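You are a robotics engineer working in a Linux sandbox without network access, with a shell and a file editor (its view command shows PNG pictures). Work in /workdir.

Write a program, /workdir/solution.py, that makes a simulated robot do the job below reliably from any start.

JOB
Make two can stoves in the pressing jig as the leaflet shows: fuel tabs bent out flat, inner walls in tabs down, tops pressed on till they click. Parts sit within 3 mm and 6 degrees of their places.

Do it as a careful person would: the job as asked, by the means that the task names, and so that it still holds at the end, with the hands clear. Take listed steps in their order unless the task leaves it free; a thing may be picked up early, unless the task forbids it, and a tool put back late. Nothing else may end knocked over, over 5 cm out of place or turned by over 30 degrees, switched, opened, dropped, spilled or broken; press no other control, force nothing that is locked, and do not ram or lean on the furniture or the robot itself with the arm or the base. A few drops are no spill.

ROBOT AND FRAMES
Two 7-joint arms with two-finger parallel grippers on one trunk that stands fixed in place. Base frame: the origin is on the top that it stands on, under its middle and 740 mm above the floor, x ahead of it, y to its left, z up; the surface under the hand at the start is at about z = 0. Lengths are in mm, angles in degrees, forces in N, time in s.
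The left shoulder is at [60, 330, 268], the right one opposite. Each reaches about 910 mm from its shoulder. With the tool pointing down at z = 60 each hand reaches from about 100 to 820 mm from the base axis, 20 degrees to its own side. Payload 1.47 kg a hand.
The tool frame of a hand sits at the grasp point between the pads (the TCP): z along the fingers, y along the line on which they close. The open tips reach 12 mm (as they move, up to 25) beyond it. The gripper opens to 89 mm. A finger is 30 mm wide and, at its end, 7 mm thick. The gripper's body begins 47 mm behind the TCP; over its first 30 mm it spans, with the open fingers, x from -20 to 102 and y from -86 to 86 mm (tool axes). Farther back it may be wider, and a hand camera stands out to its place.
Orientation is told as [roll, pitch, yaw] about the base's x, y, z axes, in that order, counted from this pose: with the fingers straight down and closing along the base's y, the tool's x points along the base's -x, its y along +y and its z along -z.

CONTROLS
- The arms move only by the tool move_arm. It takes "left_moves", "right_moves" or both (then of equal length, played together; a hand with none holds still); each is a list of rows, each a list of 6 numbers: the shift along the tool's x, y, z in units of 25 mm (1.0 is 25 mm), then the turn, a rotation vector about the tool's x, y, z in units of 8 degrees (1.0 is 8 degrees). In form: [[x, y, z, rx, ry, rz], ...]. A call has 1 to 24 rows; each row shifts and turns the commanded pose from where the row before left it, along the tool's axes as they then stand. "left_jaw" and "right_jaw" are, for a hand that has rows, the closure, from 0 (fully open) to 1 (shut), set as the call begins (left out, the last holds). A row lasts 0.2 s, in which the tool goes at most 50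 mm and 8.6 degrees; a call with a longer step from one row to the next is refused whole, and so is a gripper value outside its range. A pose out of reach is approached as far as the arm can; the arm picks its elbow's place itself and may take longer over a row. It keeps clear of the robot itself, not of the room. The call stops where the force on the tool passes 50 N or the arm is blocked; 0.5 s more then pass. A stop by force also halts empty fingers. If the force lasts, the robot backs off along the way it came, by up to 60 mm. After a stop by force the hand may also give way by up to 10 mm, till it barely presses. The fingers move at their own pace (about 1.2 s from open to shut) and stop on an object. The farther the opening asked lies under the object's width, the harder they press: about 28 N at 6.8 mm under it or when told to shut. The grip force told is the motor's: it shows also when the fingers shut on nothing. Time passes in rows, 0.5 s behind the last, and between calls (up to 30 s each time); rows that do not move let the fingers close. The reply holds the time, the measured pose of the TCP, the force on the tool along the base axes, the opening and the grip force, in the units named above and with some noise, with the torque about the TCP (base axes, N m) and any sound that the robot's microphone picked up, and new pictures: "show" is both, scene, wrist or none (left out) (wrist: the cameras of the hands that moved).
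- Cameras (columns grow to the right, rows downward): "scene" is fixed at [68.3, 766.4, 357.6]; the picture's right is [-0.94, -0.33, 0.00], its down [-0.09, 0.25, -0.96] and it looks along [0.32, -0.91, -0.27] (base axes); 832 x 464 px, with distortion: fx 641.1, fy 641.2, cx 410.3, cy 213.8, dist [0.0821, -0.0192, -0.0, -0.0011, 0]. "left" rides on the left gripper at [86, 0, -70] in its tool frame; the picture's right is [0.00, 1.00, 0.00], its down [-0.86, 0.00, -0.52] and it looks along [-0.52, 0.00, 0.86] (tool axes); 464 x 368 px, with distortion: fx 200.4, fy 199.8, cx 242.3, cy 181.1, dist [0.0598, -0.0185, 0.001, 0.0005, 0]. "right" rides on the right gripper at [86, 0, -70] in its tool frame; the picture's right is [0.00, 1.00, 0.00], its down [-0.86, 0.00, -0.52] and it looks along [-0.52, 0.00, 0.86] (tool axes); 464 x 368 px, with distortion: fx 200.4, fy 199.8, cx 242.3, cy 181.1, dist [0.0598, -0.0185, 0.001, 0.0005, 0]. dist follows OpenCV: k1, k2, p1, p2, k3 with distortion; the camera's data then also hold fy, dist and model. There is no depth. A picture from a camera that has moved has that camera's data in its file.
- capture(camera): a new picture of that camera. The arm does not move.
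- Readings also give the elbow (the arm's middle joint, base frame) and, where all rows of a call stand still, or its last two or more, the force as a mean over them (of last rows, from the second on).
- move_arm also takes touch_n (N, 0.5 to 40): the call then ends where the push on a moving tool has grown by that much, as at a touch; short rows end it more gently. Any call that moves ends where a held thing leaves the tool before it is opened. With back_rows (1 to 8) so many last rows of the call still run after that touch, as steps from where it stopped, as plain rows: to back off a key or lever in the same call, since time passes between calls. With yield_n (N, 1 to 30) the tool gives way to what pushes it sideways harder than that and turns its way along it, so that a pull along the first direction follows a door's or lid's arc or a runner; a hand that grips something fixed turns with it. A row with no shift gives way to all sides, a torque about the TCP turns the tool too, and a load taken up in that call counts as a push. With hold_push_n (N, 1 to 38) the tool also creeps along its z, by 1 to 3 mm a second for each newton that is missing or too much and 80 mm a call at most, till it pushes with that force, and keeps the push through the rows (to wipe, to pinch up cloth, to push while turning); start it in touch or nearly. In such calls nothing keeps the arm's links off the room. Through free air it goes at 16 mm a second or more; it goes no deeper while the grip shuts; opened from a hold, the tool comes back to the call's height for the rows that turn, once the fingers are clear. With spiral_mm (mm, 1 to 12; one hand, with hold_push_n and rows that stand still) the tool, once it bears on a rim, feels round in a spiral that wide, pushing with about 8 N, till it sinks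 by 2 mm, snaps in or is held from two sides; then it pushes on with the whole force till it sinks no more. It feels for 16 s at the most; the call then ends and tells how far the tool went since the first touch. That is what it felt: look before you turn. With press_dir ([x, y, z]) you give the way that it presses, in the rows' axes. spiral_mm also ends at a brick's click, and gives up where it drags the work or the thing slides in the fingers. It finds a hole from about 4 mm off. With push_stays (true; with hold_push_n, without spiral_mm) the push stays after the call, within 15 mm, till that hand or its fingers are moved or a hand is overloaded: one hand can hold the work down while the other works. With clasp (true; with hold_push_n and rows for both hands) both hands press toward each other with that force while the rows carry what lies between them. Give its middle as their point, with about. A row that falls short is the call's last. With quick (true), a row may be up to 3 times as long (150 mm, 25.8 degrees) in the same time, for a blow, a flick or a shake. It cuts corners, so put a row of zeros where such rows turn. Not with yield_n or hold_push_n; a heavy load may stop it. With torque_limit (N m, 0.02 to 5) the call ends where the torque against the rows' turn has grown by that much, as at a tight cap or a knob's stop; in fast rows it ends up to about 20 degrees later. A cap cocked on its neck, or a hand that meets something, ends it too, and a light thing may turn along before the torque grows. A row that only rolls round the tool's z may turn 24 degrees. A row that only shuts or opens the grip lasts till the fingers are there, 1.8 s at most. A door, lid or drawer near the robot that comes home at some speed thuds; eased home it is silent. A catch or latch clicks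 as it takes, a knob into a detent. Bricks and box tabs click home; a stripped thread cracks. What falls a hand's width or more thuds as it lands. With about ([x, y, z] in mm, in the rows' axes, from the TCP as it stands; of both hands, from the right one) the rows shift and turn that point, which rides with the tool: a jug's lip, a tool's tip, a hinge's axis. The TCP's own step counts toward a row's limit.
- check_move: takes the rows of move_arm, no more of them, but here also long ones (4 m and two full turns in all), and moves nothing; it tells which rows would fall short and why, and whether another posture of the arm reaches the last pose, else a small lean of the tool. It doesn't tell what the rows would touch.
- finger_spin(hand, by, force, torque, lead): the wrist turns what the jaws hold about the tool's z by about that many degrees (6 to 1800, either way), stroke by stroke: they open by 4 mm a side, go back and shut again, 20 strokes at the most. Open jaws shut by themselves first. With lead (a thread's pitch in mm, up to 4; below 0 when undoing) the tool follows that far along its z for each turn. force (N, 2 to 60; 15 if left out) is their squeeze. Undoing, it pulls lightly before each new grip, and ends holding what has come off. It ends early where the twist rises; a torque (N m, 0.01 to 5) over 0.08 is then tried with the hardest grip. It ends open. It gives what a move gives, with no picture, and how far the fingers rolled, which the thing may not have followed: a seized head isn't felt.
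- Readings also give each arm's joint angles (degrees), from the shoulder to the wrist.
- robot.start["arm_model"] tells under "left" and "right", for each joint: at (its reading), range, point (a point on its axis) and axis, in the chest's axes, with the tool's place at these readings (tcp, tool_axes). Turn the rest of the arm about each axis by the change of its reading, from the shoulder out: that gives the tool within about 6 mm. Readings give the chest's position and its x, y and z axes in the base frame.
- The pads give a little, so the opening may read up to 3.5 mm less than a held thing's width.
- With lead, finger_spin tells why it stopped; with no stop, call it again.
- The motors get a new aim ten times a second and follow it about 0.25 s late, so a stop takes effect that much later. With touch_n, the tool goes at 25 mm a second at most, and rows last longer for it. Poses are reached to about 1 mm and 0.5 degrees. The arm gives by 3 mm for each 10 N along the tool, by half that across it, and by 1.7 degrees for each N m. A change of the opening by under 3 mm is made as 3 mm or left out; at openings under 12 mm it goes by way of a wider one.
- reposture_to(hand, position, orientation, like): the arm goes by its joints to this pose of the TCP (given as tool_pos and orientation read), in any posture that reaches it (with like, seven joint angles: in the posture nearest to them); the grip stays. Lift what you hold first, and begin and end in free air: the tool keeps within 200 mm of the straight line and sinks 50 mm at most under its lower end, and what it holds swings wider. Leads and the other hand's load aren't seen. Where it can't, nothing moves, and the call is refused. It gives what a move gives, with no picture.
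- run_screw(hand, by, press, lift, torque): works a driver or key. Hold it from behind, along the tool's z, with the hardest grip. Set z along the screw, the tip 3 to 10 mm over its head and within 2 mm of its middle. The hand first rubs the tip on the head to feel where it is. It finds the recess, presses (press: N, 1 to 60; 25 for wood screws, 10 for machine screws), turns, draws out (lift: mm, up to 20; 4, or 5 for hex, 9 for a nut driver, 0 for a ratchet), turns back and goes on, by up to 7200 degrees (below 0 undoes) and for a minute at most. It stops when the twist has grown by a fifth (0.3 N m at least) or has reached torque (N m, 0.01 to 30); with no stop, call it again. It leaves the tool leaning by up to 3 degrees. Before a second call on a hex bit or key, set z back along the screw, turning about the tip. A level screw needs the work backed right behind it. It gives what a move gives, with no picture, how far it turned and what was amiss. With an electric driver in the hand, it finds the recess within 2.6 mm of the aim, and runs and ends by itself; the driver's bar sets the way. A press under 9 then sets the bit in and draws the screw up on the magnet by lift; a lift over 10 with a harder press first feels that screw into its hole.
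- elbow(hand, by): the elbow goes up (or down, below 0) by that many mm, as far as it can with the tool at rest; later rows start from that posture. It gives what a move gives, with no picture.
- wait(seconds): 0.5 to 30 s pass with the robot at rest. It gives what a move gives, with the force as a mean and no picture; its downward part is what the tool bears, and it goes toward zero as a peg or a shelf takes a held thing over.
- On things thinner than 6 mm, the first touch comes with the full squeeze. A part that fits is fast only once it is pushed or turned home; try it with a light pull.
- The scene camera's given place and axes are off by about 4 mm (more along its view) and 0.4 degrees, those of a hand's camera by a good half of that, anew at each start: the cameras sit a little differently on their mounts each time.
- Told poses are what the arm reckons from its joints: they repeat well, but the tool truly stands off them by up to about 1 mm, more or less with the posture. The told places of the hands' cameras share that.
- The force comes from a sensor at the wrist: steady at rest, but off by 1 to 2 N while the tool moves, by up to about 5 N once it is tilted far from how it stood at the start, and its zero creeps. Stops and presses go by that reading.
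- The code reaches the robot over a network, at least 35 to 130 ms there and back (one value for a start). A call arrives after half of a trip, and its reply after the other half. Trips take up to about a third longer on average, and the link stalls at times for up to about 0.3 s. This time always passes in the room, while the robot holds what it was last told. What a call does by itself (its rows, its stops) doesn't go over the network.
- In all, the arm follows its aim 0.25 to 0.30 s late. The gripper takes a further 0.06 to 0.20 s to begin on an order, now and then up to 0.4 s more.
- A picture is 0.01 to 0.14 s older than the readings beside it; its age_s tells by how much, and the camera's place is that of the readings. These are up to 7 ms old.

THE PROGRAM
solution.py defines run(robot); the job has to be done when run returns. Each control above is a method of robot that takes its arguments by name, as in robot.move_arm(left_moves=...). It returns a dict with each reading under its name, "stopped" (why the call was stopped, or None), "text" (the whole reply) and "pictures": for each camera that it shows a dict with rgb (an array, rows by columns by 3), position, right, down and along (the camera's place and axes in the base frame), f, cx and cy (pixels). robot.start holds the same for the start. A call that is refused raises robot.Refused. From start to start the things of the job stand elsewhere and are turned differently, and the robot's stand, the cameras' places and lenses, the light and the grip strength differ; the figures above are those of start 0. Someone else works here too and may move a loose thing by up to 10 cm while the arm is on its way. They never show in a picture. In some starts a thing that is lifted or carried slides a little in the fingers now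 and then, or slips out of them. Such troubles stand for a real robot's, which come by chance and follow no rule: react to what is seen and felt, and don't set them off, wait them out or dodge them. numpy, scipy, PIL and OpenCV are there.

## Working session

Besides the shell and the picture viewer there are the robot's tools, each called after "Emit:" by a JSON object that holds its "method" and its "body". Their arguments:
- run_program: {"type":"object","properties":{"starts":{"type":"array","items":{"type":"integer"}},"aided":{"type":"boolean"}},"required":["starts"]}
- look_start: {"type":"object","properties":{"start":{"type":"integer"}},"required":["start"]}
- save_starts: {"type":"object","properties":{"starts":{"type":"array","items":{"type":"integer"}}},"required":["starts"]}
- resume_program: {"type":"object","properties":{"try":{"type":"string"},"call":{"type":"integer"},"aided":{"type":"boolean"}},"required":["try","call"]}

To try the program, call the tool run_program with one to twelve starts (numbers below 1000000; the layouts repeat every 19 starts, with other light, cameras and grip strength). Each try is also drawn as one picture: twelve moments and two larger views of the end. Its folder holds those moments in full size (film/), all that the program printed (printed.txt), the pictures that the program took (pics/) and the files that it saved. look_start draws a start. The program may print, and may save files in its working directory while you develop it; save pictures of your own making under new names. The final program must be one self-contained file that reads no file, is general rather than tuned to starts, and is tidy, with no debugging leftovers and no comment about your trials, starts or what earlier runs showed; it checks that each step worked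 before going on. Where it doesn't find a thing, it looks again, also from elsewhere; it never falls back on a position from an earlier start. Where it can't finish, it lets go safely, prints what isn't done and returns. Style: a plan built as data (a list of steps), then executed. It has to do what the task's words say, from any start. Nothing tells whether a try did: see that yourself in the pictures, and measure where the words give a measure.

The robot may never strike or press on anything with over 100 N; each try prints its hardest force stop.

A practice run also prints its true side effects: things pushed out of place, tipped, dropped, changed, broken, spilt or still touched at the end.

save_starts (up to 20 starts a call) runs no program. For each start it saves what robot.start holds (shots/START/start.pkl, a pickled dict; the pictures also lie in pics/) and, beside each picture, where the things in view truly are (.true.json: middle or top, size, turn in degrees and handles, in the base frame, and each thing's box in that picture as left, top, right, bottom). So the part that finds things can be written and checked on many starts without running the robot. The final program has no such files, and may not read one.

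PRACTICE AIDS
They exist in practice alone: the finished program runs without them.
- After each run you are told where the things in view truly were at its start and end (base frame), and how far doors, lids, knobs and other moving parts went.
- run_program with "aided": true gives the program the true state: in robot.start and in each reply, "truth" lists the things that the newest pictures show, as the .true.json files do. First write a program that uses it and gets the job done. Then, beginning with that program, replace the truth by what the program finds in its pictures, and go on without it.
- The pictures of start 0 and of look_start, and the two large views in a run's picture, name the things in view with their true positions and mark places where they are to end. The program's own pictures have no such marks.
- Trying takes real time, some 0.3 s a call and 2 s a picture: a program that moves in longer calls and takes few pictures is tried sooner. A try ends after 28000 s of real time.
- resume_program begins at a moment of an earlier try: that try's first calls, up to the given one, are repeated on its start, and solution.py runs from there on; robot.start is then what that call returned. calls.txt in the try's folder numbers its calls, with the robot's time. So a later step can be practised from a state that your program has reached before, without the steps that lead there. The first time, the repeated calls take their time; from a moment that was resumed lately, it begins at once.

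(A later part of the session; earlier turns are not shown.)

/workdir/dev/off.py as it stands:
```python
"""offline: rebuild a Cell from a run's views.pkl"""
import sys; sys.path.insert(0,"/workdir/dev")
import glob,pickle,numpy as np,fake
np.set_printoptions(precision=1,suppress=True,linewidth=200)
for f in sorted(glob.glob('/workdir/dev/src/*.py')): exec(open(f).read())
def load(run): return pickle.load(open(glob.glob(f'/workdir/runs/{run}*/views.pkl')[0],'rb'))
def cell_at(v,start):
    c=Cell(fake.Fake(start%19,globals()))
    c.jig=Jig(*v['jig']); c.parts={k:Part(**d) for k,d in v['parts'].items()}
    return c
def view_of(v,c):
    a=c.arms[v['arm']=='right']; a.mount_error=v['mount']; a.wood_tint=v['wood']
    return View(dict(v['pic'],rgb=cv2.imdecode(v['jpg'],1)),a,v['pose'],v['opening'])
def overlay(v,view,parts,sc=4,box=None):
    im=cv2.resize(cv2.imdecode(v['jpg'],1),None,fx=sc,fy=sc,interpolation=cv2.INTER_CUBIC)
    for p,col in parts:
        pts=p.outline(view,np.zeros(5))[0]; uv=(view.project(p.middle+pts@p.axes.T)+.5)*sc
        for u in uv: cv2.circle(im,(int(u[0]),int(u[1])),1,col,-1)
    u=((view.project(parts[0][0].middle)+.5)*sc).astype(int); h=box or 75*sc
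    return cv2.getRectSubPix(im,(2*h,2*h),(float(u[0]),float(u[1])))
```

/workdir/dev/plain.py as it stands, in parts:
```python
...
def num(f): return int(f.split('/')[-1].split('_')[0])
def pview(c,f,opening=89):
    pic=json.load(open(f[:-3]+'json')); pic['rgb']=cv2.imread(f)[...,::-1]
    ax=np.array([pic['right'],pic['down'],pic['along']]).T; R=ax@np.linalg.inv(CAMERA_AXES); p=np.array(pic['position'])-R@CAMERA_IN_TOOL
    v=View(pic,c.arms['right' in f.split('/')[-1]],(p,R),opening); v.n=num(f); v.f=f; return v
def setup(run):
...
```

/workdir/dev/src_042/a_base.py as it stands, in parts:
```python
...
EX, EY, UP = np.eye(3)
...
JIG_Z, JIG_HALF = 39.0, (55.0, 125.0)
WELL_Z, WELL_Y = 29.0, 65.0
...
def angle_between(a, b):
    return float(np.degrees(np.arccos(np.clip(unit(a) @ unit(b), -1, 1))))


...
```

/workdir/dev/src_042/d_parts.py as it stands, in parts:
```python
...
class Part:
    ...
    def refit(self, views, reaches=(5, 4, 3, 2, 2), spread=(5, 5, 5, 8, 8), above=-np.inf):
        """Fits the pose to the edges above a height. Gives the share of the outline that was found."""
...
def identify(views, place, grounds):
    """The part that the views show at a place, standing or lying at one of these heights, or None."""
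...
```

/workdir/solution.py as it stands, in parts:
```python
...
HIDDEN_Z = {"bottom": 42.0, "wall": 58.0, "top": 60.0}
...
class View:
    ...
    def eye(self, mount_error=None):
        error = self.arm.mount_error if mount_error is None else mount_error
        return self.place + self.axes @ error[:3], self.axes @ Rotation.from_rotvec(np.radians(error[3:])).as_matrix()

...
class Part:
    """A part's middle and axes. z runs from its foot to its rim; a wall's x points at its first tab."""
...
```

View /workdir/dev/m814.png

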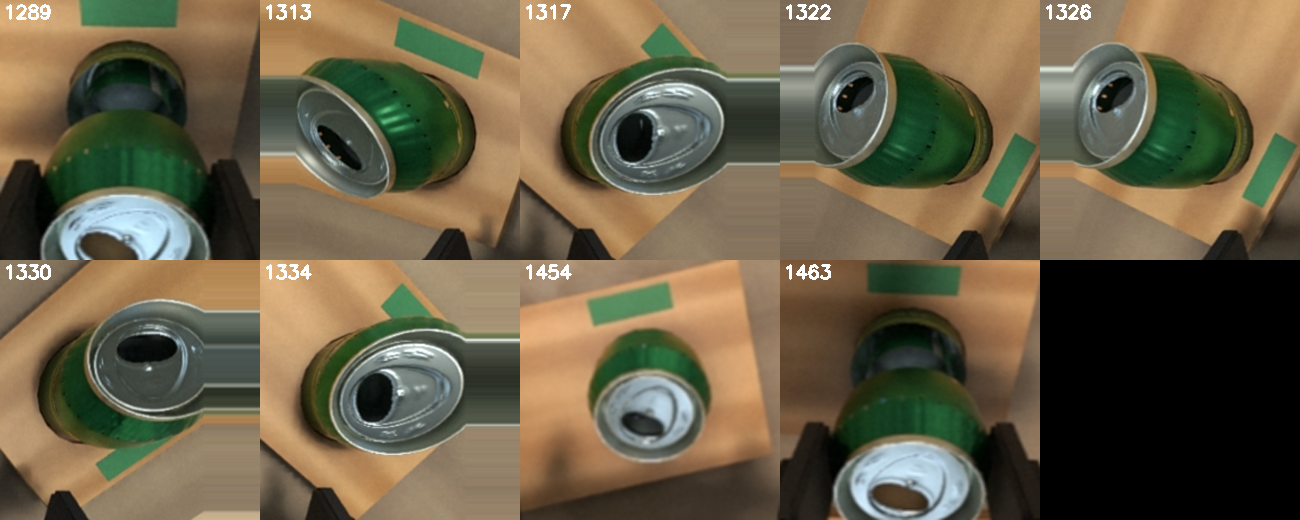

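```bash
cd /workdir/dev; cat > i814.py <<'EOF'
from plain import *
c,fs,sv=setup('042_start814'); F={num(f):f for f in fs}
for g in ((1363,1367,1371),(1403,1407,1411),(1442,1446,1450)):
    vs=[pview(c,F[n]) for n in g]
    for place in ((321,-91,26),(330,-85,26),(312,-95,26)):
        for grounds in ((WELL_Z,JIG_Z),(WELL_Z,JIG_Z,56)):
            s=identify(vs,np.array(place,float),grounds)
            print(g[0],place[:2],len(grounds),s and (str(s),s.middle,round(angle_between(s.axis,UP)),round(replace(s).refit(vs,(2,)),2)))
EOF
python3 i814.py
```

```text
1363 (321, -91) 2 ('green top', array([325. , -91.7,  67.1]), 23, np.float64(0.76))
1363 (321, -91) 3 ('green top', array([325. , -91.7,  67.1]), 23, np.float64(0.77))
1363 (330, -85) 2 ('green top', array([325. , -91.7,  67.1]), 23, np.float64(0.76))
1363 (330, -85) 3 ('green top', array([325. , -91.7,  67.1]), 23, np.float64(0.77))
1363 (312, -95) 2 ('green top', array([325. , -91.7,  67.1]), 23, np.float64(0.78))
1363 (312, -95) 3 ('green top', array([325. , -91.7,  67.1]), 23, np.float64(0.78))
1403 (321, -91) 2 ('green top', array([324.9, -91.7,  66.9]), 23, np.float64(0.76))
1403 (321, -91) 3 ('green top', array([324.9, -91.7,  66.9]), 23, np.float64(0.76))
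1403 (330, -85) 2 ('green top', array([324.9, -91.7,  66.9]), 23, np.float64(0.76))
1403 (330, -85) 3 ('green top', array([324.9, -91.7,  66.9]), 23, np.float64(0.76))
1403 (312, -95) 2 ('green top', array([324.9, -91.7,  66.9]), 23, np.float64(0.78))
1403 (312, -95) 3 ('green top', array([324.9, -91.7,  66.9]), 23, np.float64(0.79))
1442 (321, -91) 2 ('green top', array([324.8, -91.8,  67.3]), 23, np.float64(0.76))
1442 (321, -91) 3 ('green top', array([324.8, -91.8,  67.3]), 23, np.float64(0.76))
1442 (330, -85) 2 ('green top', array([324.9, -91.7,  67.2]), 23, np.float64(0.77))
1442 (330, -85) 3 ('green top', array([324.9, -91.7,  67.2]), 23, np.float64(0.77))
1442 (312, -95) 2 ('green top', array([324.8, -91.7,  67.3]), 23, np.float64(0.76))
1442 (312, -95) 3 ('green top', array([324.8, -91.7,  67.3]), 23, np.float64(0.76))
```

Emit:
{"method": "run_program", "body": {"starts": [800,801,802,803,804,805,806], "aided": false}}

```text
start 800: the program ran to its end; ended at 1889 s after 1401 calls; force stops 0; side effects: none; picture: runs/043_start800/film.png
truly, at the start (base frame, mm): green can bottom middle [440.0, -101.0, 23.0], turned -13.0 degrees; green inner wall middle [199.0, 26.0, 27.0], turned 81.0 degrees; yellow can bottom middle [444.0, 5.0, 23.0], turned -169.0 degrees; yellow inner wall middle [194.0, -329.0, 27.0], turned -177.0 degrees; green can top middle [319.0, 274.0, 18.0], turned -155.0 degrees; yellow can top middle [335.0, -455.0, 27.0], turned -90.0 degrees; pressing jig middle [335.0, -155.0, 24.0], turned -90.0 degrees; stove making board middle [335.0, -155.0, 15.0], turned -90.0 degrees; stove leaflet middle [604.0, -136.0, 133.0], turned -92.0 degrees; two dot green fuel tab middle [220.0, 19.0, 42.0], turned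 to 25.0 degrees (shut 0.0, open 90.0); one dot yellow fuel tab middle [212.0, -342.0, 42.0], turned to 25.0 degrees (shut 0.0, open 90.0); checked dish towel middle [636.0, 302.0, 24.0], its own corners [[645.0, 170.0, 1.0], [587.0, 269.0, 1.0], [707.0, 418.0, 1.0], [689.0, 261.0, 14.0]], 19% lying open
truly, at the end (base frame, mm): green can bottom middle [327.0, -91.0, 43.0], turned 2.0 degrees; green inner wall middle [327.0, -91.0, 48.0], turned -121.0 degrees; yellow can bottom middle [326.0, -221.0, 43.0], turned 131.0 degrees; yellow inner wall middle [327.0, -221.0, 48.0], turned 21.0 degrees; green can top middle [327.0, -91.0, 57.0], turned 114.0 degrees; yellow can top middle [326.0, -221.0, 57.0], turned -60.0 degrees; green camp t-shirt middle [596.0, -585.0, 35.0], its own corners (two of the hem, then the upper outer ends) [[677.0, -590.0, 2.0], [601.0, -608.0, 1.0], [580.0, -486.0, 1.0], [657.0, -658.0, 3.0]], the middle of its top edge [504.0, -533.0, 2.0], 17% lying open; checked dish towel middle [636.0, 302.0, 24.0], its own corners [[645.0, 170.0, 1.0], [587.0, 269.0, 1.0], [707.0, 418.0, 1.0], [689.0, 261.0, 14.0]], 19% lying open
truly, parts that move: two dot green fuel tab turns from 0 (shut) to 90 (open) degrees: 25 at the start, 25 to 92.6 on the way, 92.6 at the end; one dot yellow fuel tab turns from 0 (shut) to 90 (open) degrees: 25 at the start, 25 to 87.9 on the way, 87.9 at the end; one dot green fuel tab turns from 0 (shut) to 90 (open) degrees: 25 at the start, 25 to 88.6 on the way, 88.5 at the end; three dot green fuel tab turns from 0 (shut) to 90 (open) degrees: 25 at the start, 25 to 92.7 on the way, 92.7 at the end; three dot yellow fuel tab turns from 0 (shut) to 90 (open) degrees: 25 at the start, 25 to 92.6 on the way,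 92.6 at the end; two dot yellow fuel tab turns from 0 (shut) to 90 (open) degrees: 25 at the start, 25 to 88.9 on the way, 88.9 at the end

start 801: the program ran to its end; ended at 1894 s after 1406 calls; force stops 0; side effects: none; picture: runs/043_start801/film.png
truly, at the start (base frame, mm): green can bottom middle [444.0, -125.0, 23.0], turned -154.0 degrees; green inner wall middle [200.0, 156.0, 27.0], turned -91.0 degrees; yellow can bottom middle [395.0, 145.0, 23.0], turned -90.0 degrees; yellow inner wall middle [172.0, -252.0, 24.0], turned 93.0 degrees; green can top middle [325.0, 300.0, 27.0], turned 159.0 degrees; yellow can top middle [335.0, -355.0, 27.0], turned -90.0 degrees; stove leaflet middle [610.0, -44.0, 133.0], turned -91.0 degrees; pressing jig middle [335.0, -55.0, 24.0], turned -90.0 degrees; stove making board middle [335.0, -55.0, 15.0], turned -90.0 degrees; three dot green fuel tab middle [208.0, 136.0, 42.0], turned to 25.0 degrees (shut 0.0, open 90.0); checked dish towel middle [636.0, 402.0, 24.0], its own corners [[645.0, 270.0, 1.0], [587.0, 369.0, 1.0], [707.0, 518.0, 1.0], [688.0, 362.0, 14.0]], 19% lying open
truly, at the end (base frame, mm): green can bottom middle [321.0, 11.0, 43.0], turned -154.0 degrees; green inner wall middle [322.0, 11.0, 48.0], turned -145.0 degrees; yellow can bottom middle [323.0, -120.0, 43.0], turned -90.0 degrees; yellow inner wall middle [323.0, -121.0, 48.0], turned 96.0 degrees; green can top middle [321.0, 11.0, 57.0], turned 144.0 degrees; yellow can top middle [323.0, -120.0, 57.0], turned -45.0 degrees; green camp t-shirt middle [596.0, -485.0, 35.0], its own corners (two of the hem, then the upper outer ends) [[677.0, -489.0, 2.0], [601.0, -508.0, 1.0], [580.0,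 -386.0, 1.0], [657.0, -558.0, 3.0]], the middle of its top edge [504.0, -432.0, 2.0], 17% lying open; checked dish towel middle [636.0, 402.0, 24.0], its own corners [[645.0, 270.0, 1.0], [587.0, 369.0, 1.0], [707.0, 518.0, 1.0], [688.0, 362.0, 14.0]], 19% lying open
truly, parts that move: three dot green fuel tab turns from 0 (shut) to 90 (open) degrees: 25 at the start, 25 to 89.1 on the way, 89.1 at the end; two dot green fuel tab turns from 0 (shut) to 90 (open) degrees: 25 at the start, 25 to 92.7 on the way, 92.7 at the end; one dot yellow fuel tab turns from 0 (shut) to 90 (open) degrees: 25 at the start, 25 to 89 on the way, 89 at the end; three dot yellow fuel tab turns from 0 (shut) to 90 (open) degrees: 25 at the start, 25 to 88.8 on the way, 88.8 at the end; two dot yellow fuel tab turns from 0 (shut) to 90 (open) degrees: 25 at the start, 25 to 88 on the way, 88 at the end; one dot green fuel tab turns from 0 (shut) to 90 (open) degrees: 25 at the start, 25 to 88.5 on the way, 88.5 at the end

start 802: the program ran to its end; ended at 1936 s after 1456 calls; force stops 0; side effects: none; picture: runs/043_start802/film.png
truly, at the start (base frame, mm): green can bottom middle [442.0, -112.0, 23.0], turned 80.0 degrees; green inner wall middle [209.0, 252.0, 27.0], turned 16.0 degrees; yellow can bottom middle [441.0, 137.0, 23.0], turned 67.0 degrees; yellow inner wall middle [194.0, -169.0, 27.0], turned -66.0 degrees; green can top middle [311.0, 379.0, 27.0], turned -54.0 degrees; yellow can top middle [335.0, -255.0, 27.0], turned -90.0 degrees; stove leaflet middle [604.0, 53.0, 133.0], turned -89.0 degrees; two dot green fuel tab middle [212.0, 230.0, 42.0], turned to 25.0 degrees (shut 0.0, open 90.0); pressing jig middle [335.0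, 45.0, 24.0], turned -90.0 degrees; stove making board middle [335.0, 45.0, 15.0], turned -90.0 degrees
truly, at the end (base frame, mm): green can bottom middle [321.0, 111.0, 43.0], turned 82.0 degrees; yellow can bottom middle [323.0, -20.0, 43.0], turned 52.0 degrees; yellow inner wall middle [323.0, -20.0, 48.0], turned -128.0 degrees; green can top middle [321.0, 111.0, 57.0], turned -130.0 degrees; yellow can top middle [323.0, -20.0, 57.0], turned -75.0 degrees; green camp t-shirt middle [596.0, -385.0, 35.0], its own corners (two of the hem, then the upper outer ends) [[677.0, -389.0, 2.0], [601.0, -408.0, 1.0], [580.0, -286.0, 1.0], [657.0, -458.0, 3.0]], the middle of its top edge [504.0, -332.0, 2.0], 17% lying open; checked dish towel middle [636.0, 502.0, 24.0], its own corners [[645.0, 370.0, 1.0], [587.0, 469.0, 1.0], [707.0, 618.0, 1.0], [688.0, 462.0, 14.0]], 19% lying open; cooker leaflet middle [528.0, 955.0, 243.0], turned -90.0 degrees
truly, parts that move: two dot green fuel tab turns from 0 (shut) to 90 (open) degrees: 25 at the start, 25 to 88.5 on the way, 88.5 at the end; one dot green fuel tab turns from 0 (shut) to 90 (open) degrees: 25 at the start, 25 to 88.2 on the way, 88.2 at the end; two dot yellow fuel tab turns from 0 (shut) to 90 (open) degrees: 25 at the start, 25 to 88.1 on the way, 88.1 at the end; one dot yellow fuel tab turns from 0 (shut) to 90 (open) degrees: 25 at the start, 25 to 88.5 on the way, 88.5 at the end; three dot yellow fuel tab turns from 0 (shut) to 90 (open) degrees: 25 at the start, 25 to 88 on the way, 88 at the end; three dot green fuel tab turns from 0 (shut) to 90 (open) degrees: 25 at the start, 25 to 92.8 on the way, 92.8 at the end

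start 803: the program ran to its end; ended at 1863 s after 1402 calls; force stops 0; side effects: none; picture: runs/043_start803/film.png
truly, at the start (base frame, mm): green can bottom middle [398.0, -53.0, 23.0], turned 162.0 degrees; green inner wall middle [150.0, 186.0, 27.0], turned -72.0 degrees; yellow can bottom middle [319.0, 171.0, 23.0], turned -14.0 degrees; yellow inner wall middle [125.0, -198.0, 24.0], turned 132.0 degrees; green can top middle [264.0, 321.0, 27.0], turned 37.0 degrees; yellow can top middle [285.0, -305.0, 27.0], turned -90.0 degrees; stove leaflet middle [554.0, -37.0, 133.0], turned -88.0 degrees; pressing jig middle [285.0, -5.0, 24.0], turned -90.0 degrees; stove making board middle [285.0, -5.0, 15.0], turned -90.0 degrees; one dot green fuel tab middle [158.0, 206.0, 42.0], turned to 25.0 degrees (shut 0.0, open 90.0); checked dish towel middle [586.0, 452.0, 24.0], its own corners [[595.0, 320.0, 1.0], [537.0, 419.0, 1.0], [657.0, 568.0, 1.0], [639.0, 411.0, 14.0]], 19% lying open; one dot yellow fuel tab middle [121.0, -220.0, 39.0], turned to 25.0 degrees (shut 0.0, open 90.0)
truly, at the end (base frame, mm): green can bottom middle [274.0, 61.0, 43.0], turned 162.0 degrees; green inner wall middle [273.0, 61.0, 48.0], turned -164.0 degrees; yellow can bottom middle [272.0, -70.0, 43.0], turned -74.0 degrees; yellow inner wall middle [272.0, -70.0, 48.0], turned -115.0 degrees; green can top middle [274.0, 61.0, 57.0], turned 7.0 degrees; yellow can top middle [272.0, -70.0, 57.0], turned -15.0 degrees; green camp t-shirt middle [546.0, -435.0, 35.0], its own corners (two of the hem, then the upper outer ends) [[627.0, -440.0, 2.0], [551.0, -458.0, 1.0], [530.0, -336.0, 1.0], [607.0, -508.0, 3.0]], the middle of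 its top edge [454.0, -383.0, 2.0], 17% lying open; checked dish towel middle [586.0, 452.0, 24.0], its own corners [[595.0, 320.0, 1.0], [537.0, 419.0, 1.0], [657.0, 568.0, 1.0], [639.0, 411.0, 14.0]], 19% lying open; cooker leaflet middle [479.0, 905.0, 243.0], turned -90.0 degrees
truly, parts that move: one dot green fuel tab turns from 0 (shut) to 90 (open) degrees: 25 at the start, 25 to 93 on the way, 93 at the end; one dot yellow fuel tab turns from 0 (shut) to 90 (open) degrees: 25 at the start, 25 to 89 on the way, 89 at the end; three dot green fuel tab turns from 0 (shut) to 90 (open) degrees: 25 at the start, 25 to 87.8 on the way, 87.8 at the end; two dot green fuel tab turns from 0 (shut) to 90 (open) degrees: 25 at the start, 25 to 92.8 on the way, 92.8 at the end; three dot yellow fuel tab turns from 0 (shut) to 90 (open) degrees: 25 at the start, 25 to 92.5 on the way, 92.5 at the end; two dot yellow fuel tab turns from 0 (shut) to 90 (open) degrees: 25 at the start, 25 to 92.5 on the way, 92.5 at the end

start 804: the program ran to its end; ended at 1940 s after 1377 calls; force stops 0; side effects: none; picture: runs/043_start804/film.png
truly, at the start (base frame, mm): green can bottom middle [397.0, -114.0, 23.0], turned 147.0 degrees; green inner wall middle [124.0, 45.0, 24.0], turned 170.0 degrees; yellow can bottom middle [339.0, 62.0, 23.0], turned 102.0 degrees; yellow inner wall middle [215.0, -345.0, 27.0], turned 90.0 degrees; green can top middle [262.0, 212.0, 27.0], turned -31.0 degrees; yellow can top middle [285.0, -455.0, 27.0], turned -90.0 degrees; checked dish towel middle [586.0, 302.0, 24.0], its own corners [[595.0, 170.0, 1.0], [537.0, 269.0, 1.0], [657.0, 418.0, 1.0], [639.0, 261.0, 14.0]], 19% lying open; stove leaflet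 middle [552.0, -101.0, 133.0], turned -90.0 degrees; pressing jig middle [285.0, -155.0, 24.0], turned -90.0 degrees; stove making board middle [285.0, -155.0, 15.0], turned -90.0 degrees; one dot yellow fuel tab middle [201.0, -362.0, 42.0], turned to 25.0 degrees (shut 0.0, open 90.0)
truly, at the end (base frame, mm): green can bottom middle [273.0, -91.0, 43.0], turned 166.0 degrees; green inner wall middle [273.0, -92.0, 48.0], turned -49.0 degrees; yellow can bottom middle [275.0, -221.0, 43.0], turned 29.0 degrees; yellow inner wall middle [275.0, -221.0, 48.0], turned 113.0 degrees; green can top middle [273.0, -91.0, 57.0], turned -33.0 degrees; yellow can top middle [275.0, -221.0, 57.0], turned -90.0 degrees; green camp t-shirt middle [546.0, -585.0, 35.0], its own corners (two of the hem, then the upper outer ends) [[627.0, -590.0, 2.0], [551.0, -608.0, 1.0], [530.0, -486.0, 1.0], [607.0, -658.0, 3.0]], the middle of its top edge [454.0, -533.0, 2.0], 17% lying open; checked dish towel middle [586.0, 302.0, 24.0], its own corners [[595.0, 170.0, 1.0], [537.0, 269.0, 1.0], [657.0, 418.0, 1.0], [639.0, 261.0, 14.0]], 19% lying open
truly, parts that move: one dot yellow fuel tab turns from 0 (shut) to 90 (open) degrees: 25 at the start, 25 to 89.6 on the way, 89.6 at the end; three dot green fuel tab turns from 0 (shut) to 90 (open) degrees: 25 at the start, 25 to 92.8 on the way, 92.8 at the end; three dot yellow fuel tab turns from 0 (shut) to 90 (open) degrees: 25 at the start, 25 to 92.6 on the way, 92.6 at the end; two dot yellow fuel tab turns from 0 (shut) to 90 (open) degrees: 25 at the start, 25 to 88.2 on the way, 88.2 at the end; one dot green fuel tab turns from 0 (shut) to 90 (open) degrees: 25 at the start, 25 to 89.1 on the way, 89.1 at the end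; two dot green fuel tab turns from 0 (shut) to 90 (open) degrees: 25 at the start, 25 to 92.5 on the way, 92.5 at the end

start 805: the program ran to its end; ended at 1827 s after 1367 calls; force stops 0; side effects: none; picture: runs/043_start805/film.png
truly, at the start (base frame, mm): green can bottom middle [432.0, -252.0, 23.0], turned 152.0 degrees; green inner wall middle [265.0, 135.0, 27.0], turned 90.0 degrees; yellow can bottom middle [365.0, 143.0, 23.0], turned -78.0 degrees; yellow inner wall middle [265.0, -245.0, 27.0], turned 90.0 degrees; green can top middle [347.0, 357.0, 18.0], turned 166.0 degrees; yellow can top middle [335.0, -355.0, 27.0], turned -90.0 degrees; two dot green fuel tab middle [287.0, 132.0, 42.0], turned to 25.0 degrees (shut 0.0, open 90.0); three dot green fuel tab middle [257.0, 155.0, 42.0], turned to 25.0 degrees (shut 0.0, open 90.0); one dot green fuel tab middle [251.0, 118.0, 42.0], turned to 25.0 degrees (shut 0.0, open 90.0); pressing jig middle [335.0, -55.0, 24.0], turned -90.0 degrees; stove leaflet middle [609.0, -98.0, 133.0], turned -91.0 degrees; stove making board middle [335.0, -55.0, 15.0], turned -90.0 degrees; one dot yellow fuel tab middle [251.0, -262.0, 42.0], turned to 25.0 degrees (shut 0.0, open 90.0); checked dish towel middle [636.0, 402.0, 24.0], its own corners [[645.0, 270.0, 1.0], [587.0, 369.0, 1.0], [707.0, 518.0, 1.0], [689.0, 361.0, 14.0]], 19% lying open
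truly, at the end (base frame, mm): green can bottom middle [323.0, 11.0, 43.0], turned -134.0 degrees; green inner wall middle [322.0, 11.0, 48.0], turned 52.0 degrees; yellow can bottom middle [323.0, -121.0, 43.0], turned -79.0 degrees; yellow inner wall middle [323.0, -121.0, 48.0], turned 94.0 degrees; green can top middle [323.0, 11.0, 57.0], turned 60.0 degrees; green camp t-shirt middle [596.0, -485.0, 35.0], its own corners (two of the hem, then the upper outer ends) [[677.0, -490.0, 2.0], [601.0, -508.0, 1.0], [580.0, -386.0, 1.0], [657.0, -558.0, 3.0]], the middle of its top edge [504.0, -433.0, 2.0], 17% lying open; checked dish towel middle [636.0, 402.0, 24.0], its own corners [[645.0, 270.0, 1.0], [587.0, 369.0, 1.0], [707.0, 518.0, 1.0], [689.0, 361.0, 14.0]], 19% lying open
truly, parts that move: two dot green fuel tab turns from 0 (shut) to 90 (open) degrees: 25 at the start, 25 to 92.8 on the way, 92.8 at the end; three dot green fuel tab turns from 0 (shut) to 90 (open) degrees: 25 at the start, 25 to 92.7 on the way, 92.7 at the end; one dot green fuel tab turns from 0 (shut) to 90 (open) degrees: 25 at the start, 25 to 89.3 on the way, 89.3 at the end; one dot yellow fuel tab turns from 0 (shut) to 90 (open) degrees: 25 at the start, 25 to 88.5 on the way, 88.5 at the end; three dot yellow fuel tab turns from 0 (shut) to 90 (open) degrees: 25 at the start, 25 to 92.7 on the way, 92.7 at the end; two dot yellow fuel tab turns from 0 (shut) to 90 (open) degrees: 25 at the start, 25 to 92.7 on the way, 92.7 at the end

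start 806: the program ran to its end; ended at 1867 s after 1365 calls; force stops 0; side effects: none; picture: runs/043_start806/film.png
truly, at the start (base frame, mm): green can bottom middle [425.0, -152.0, 23.0], turned -113.0 degrees; green inner wall middle [265.0, 235.0, 27.0], turned 90.0 degrees; yellow can bottom middle [421.0, 255.0, 23.0], turned 176.0 degrees; yellow inner wall middle [176.0, -152.0, 25.0], turned 116.0 degrees; green can top middle [303.0, 411.0, 27.0], turned 98.0 degrees; yellow can top middle [335.0, -255.0, 27.0], turned -90.0 degrees; stove leaflet middle [611.0, 123.0, 133.0], turned -90.0 degrees; two dot green fuel tab middle [287.0, 232.0, 42.0], turned to 25.0 degrees (shut 0.0, open 90.0); pressing jig middle [335.0, 45.0, 24.0], turned -90.0 degrees; stove making board middle [335.0, 45.0, 15.0], turned -90.0 degrees; checked dish towel middle [636.0, 502.0, 24.0], its own corners [[645.0, 370.0, 1.0], [587.0, 469.0, 1.0], [707.0, 618.0, 1.0], [689.0, 461.0, 14.0]], 19% lying open
truly, at the end (base frame, mm): green can bottom middle [320.0, 111.0, 43.0], turned -52.0 degrees; yellow can bottom middle [322.0, -20.0, 43.0], turned 147.0 degrees; yellow inner wall middle [322.0, -19.0, 48.0], turned -38.0 degrees; green can top middle [320.0, 111.0, 57.0], turned 24.0 degrees; yellow can top middle [322.0, -20.0, 57.0], turned -75.0 degrees; green camp t-shirt middle [596.0, -385.0, 35.0], its own corners (two of the hem, then the upper outer ends) [[677.0, -390.0, 2.0], [601.0, -408.0, 1.0], [580.0, -286.0, 1.0], [657.0, -458.0, 3.0]], the middle of its top edge [504.0, -333.0, 2.0], 17% lying open; checked dish towel middle [636.0, 502.0, 24.0], its own corners [[645.0, 370.0, 1.0], [587.0, 469.0, 1.0], [707.0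, 618.0, 1.0], [689.0, 461.0, 14.0]], 19% lying open; cooker leaflet middle [529.0, 955.0, 243.0], turned -90.0 degrees
truly, parts that move: two dot green fuel tab turns from 0 (shut) to 90 (open) degrees: 25 at the start, 25 to 92.6 on the way, 92.6 at the end; one dot green fuel tab turns from 0 (shut) to 90 (open) degrees: 25 at the start, 25 to 88.1 on the way, 88.1 at the end; three dot green fuel tab turns from 0 (shut) to 90 (open) degrees: 25 at the start, 25 to 88.1 on the way, 88.1 at the end; three dot yellow fuel tab turns from 0 (shut) to 90 (open) degrees: 25 at the start, 25 to 92.5 on the way, 92.5 at the end; two dot yellow fuel tab turns from 0 (shut) to 90 (open) degrees: 25 at the start, 25 to 92.2 on the way, 92.2 at the end; one dot yellow fuel tab turns from 0 (shut) to 90 (open) degrees: 25 at the start, 25 to 92.5 on the way, 92.5 at the end
```

```bash
cd /workdir/runs; for d in 042_start8* 043_start8*; do cmp -s ../solution.py $d/solution.py || echo "DIFFERS $d"; [ -s $d/printed.txt ] && echo "$d: $(cat $d/printed.txt)"; done; python3 ../dev/endcheck.py 043 "{800:((327,-91),(326,-221)),801:((321,11),(323,-120)),802:((321,111),(323,-20)),803:((274,61),(272,-70)),804:((273,-91),(275,-221)),805:((323,11),(323,-121)),806:((320,111),(322,-20))}"; cd ../dev; python3 - <<'EOF'
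from plain import *
c,fs,sv=setup('043_start805'); vs=[pview(c,f) for f in fs[-3:]]
p=Part('top','yellow',np.array([323,-121,60.]),np.eye(3)); found=p.refit(vs,above=HIDDEN_Z['top'])
print('805 yellow top',p.middle,'tilt',round(angle_between(p.axis,UP),1),'outline',round(found,2))
EOF
grep -c -i -E "truth|open\(|pickle|\.json|imread|imwrite" ../solution.py
```

```text
042_start814: Trouble at 'put the green top on': the green top does not sit in its place
805 yellow top [ 323.  -120.9   56.5] tilt 0.1 outline 0.86
0
```

View /workdir/dev/end_043.png

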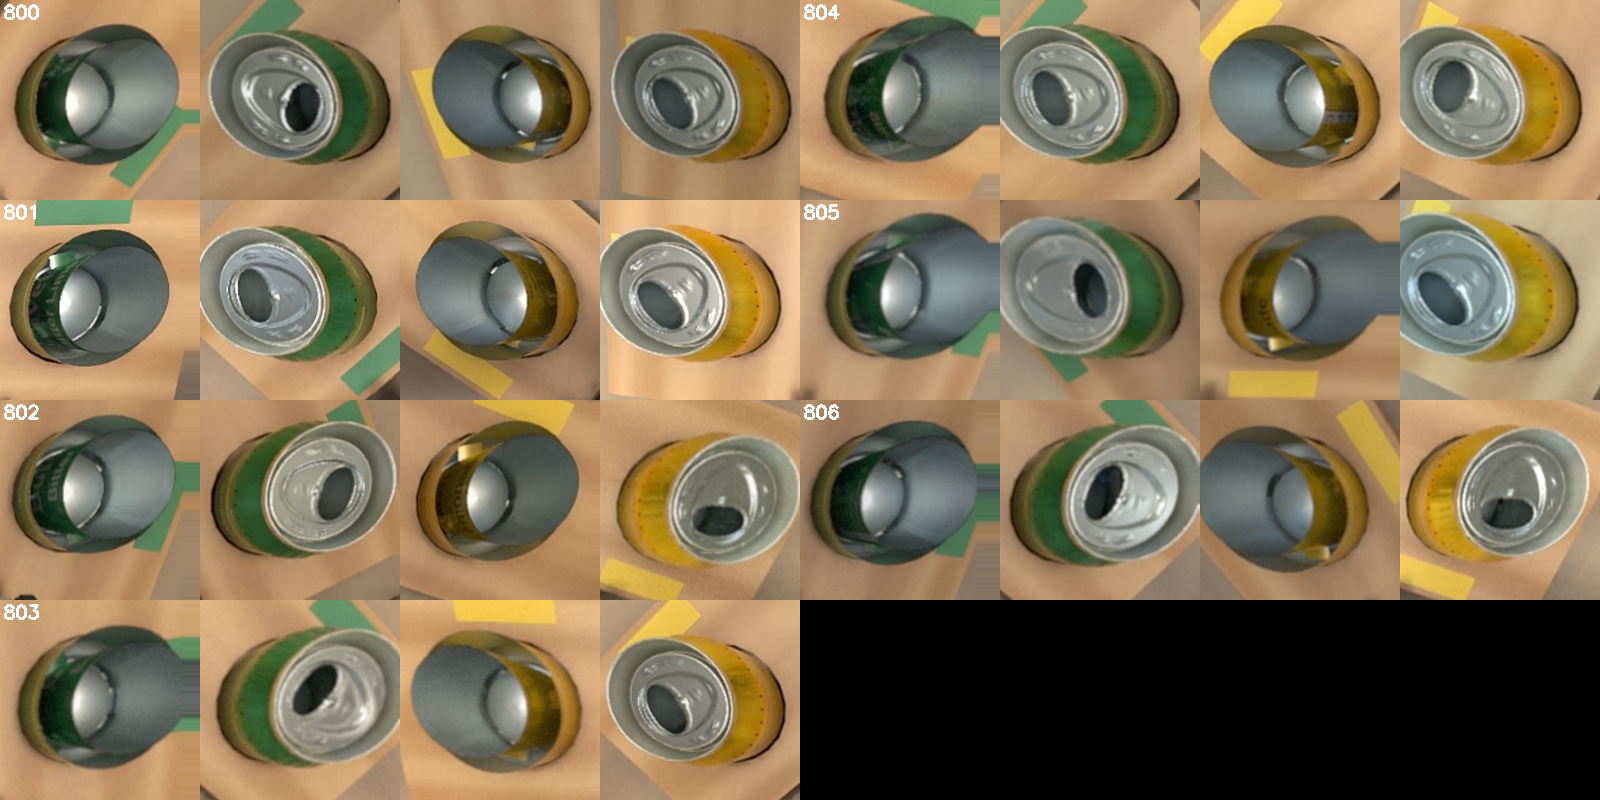

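```bash
cd /workdir && cmp solution.py dev/solution_042.py && echo identical && wc -l solution.py && python3 -c "import ast;ast.parse(open('solution.py').read());print('parses')" && grep -nE "open\(|pickle|truth|np\.load|imread|imwrite|\.save\(" solution.py | head
```

```text
identical
1780 solution.py
parses
```

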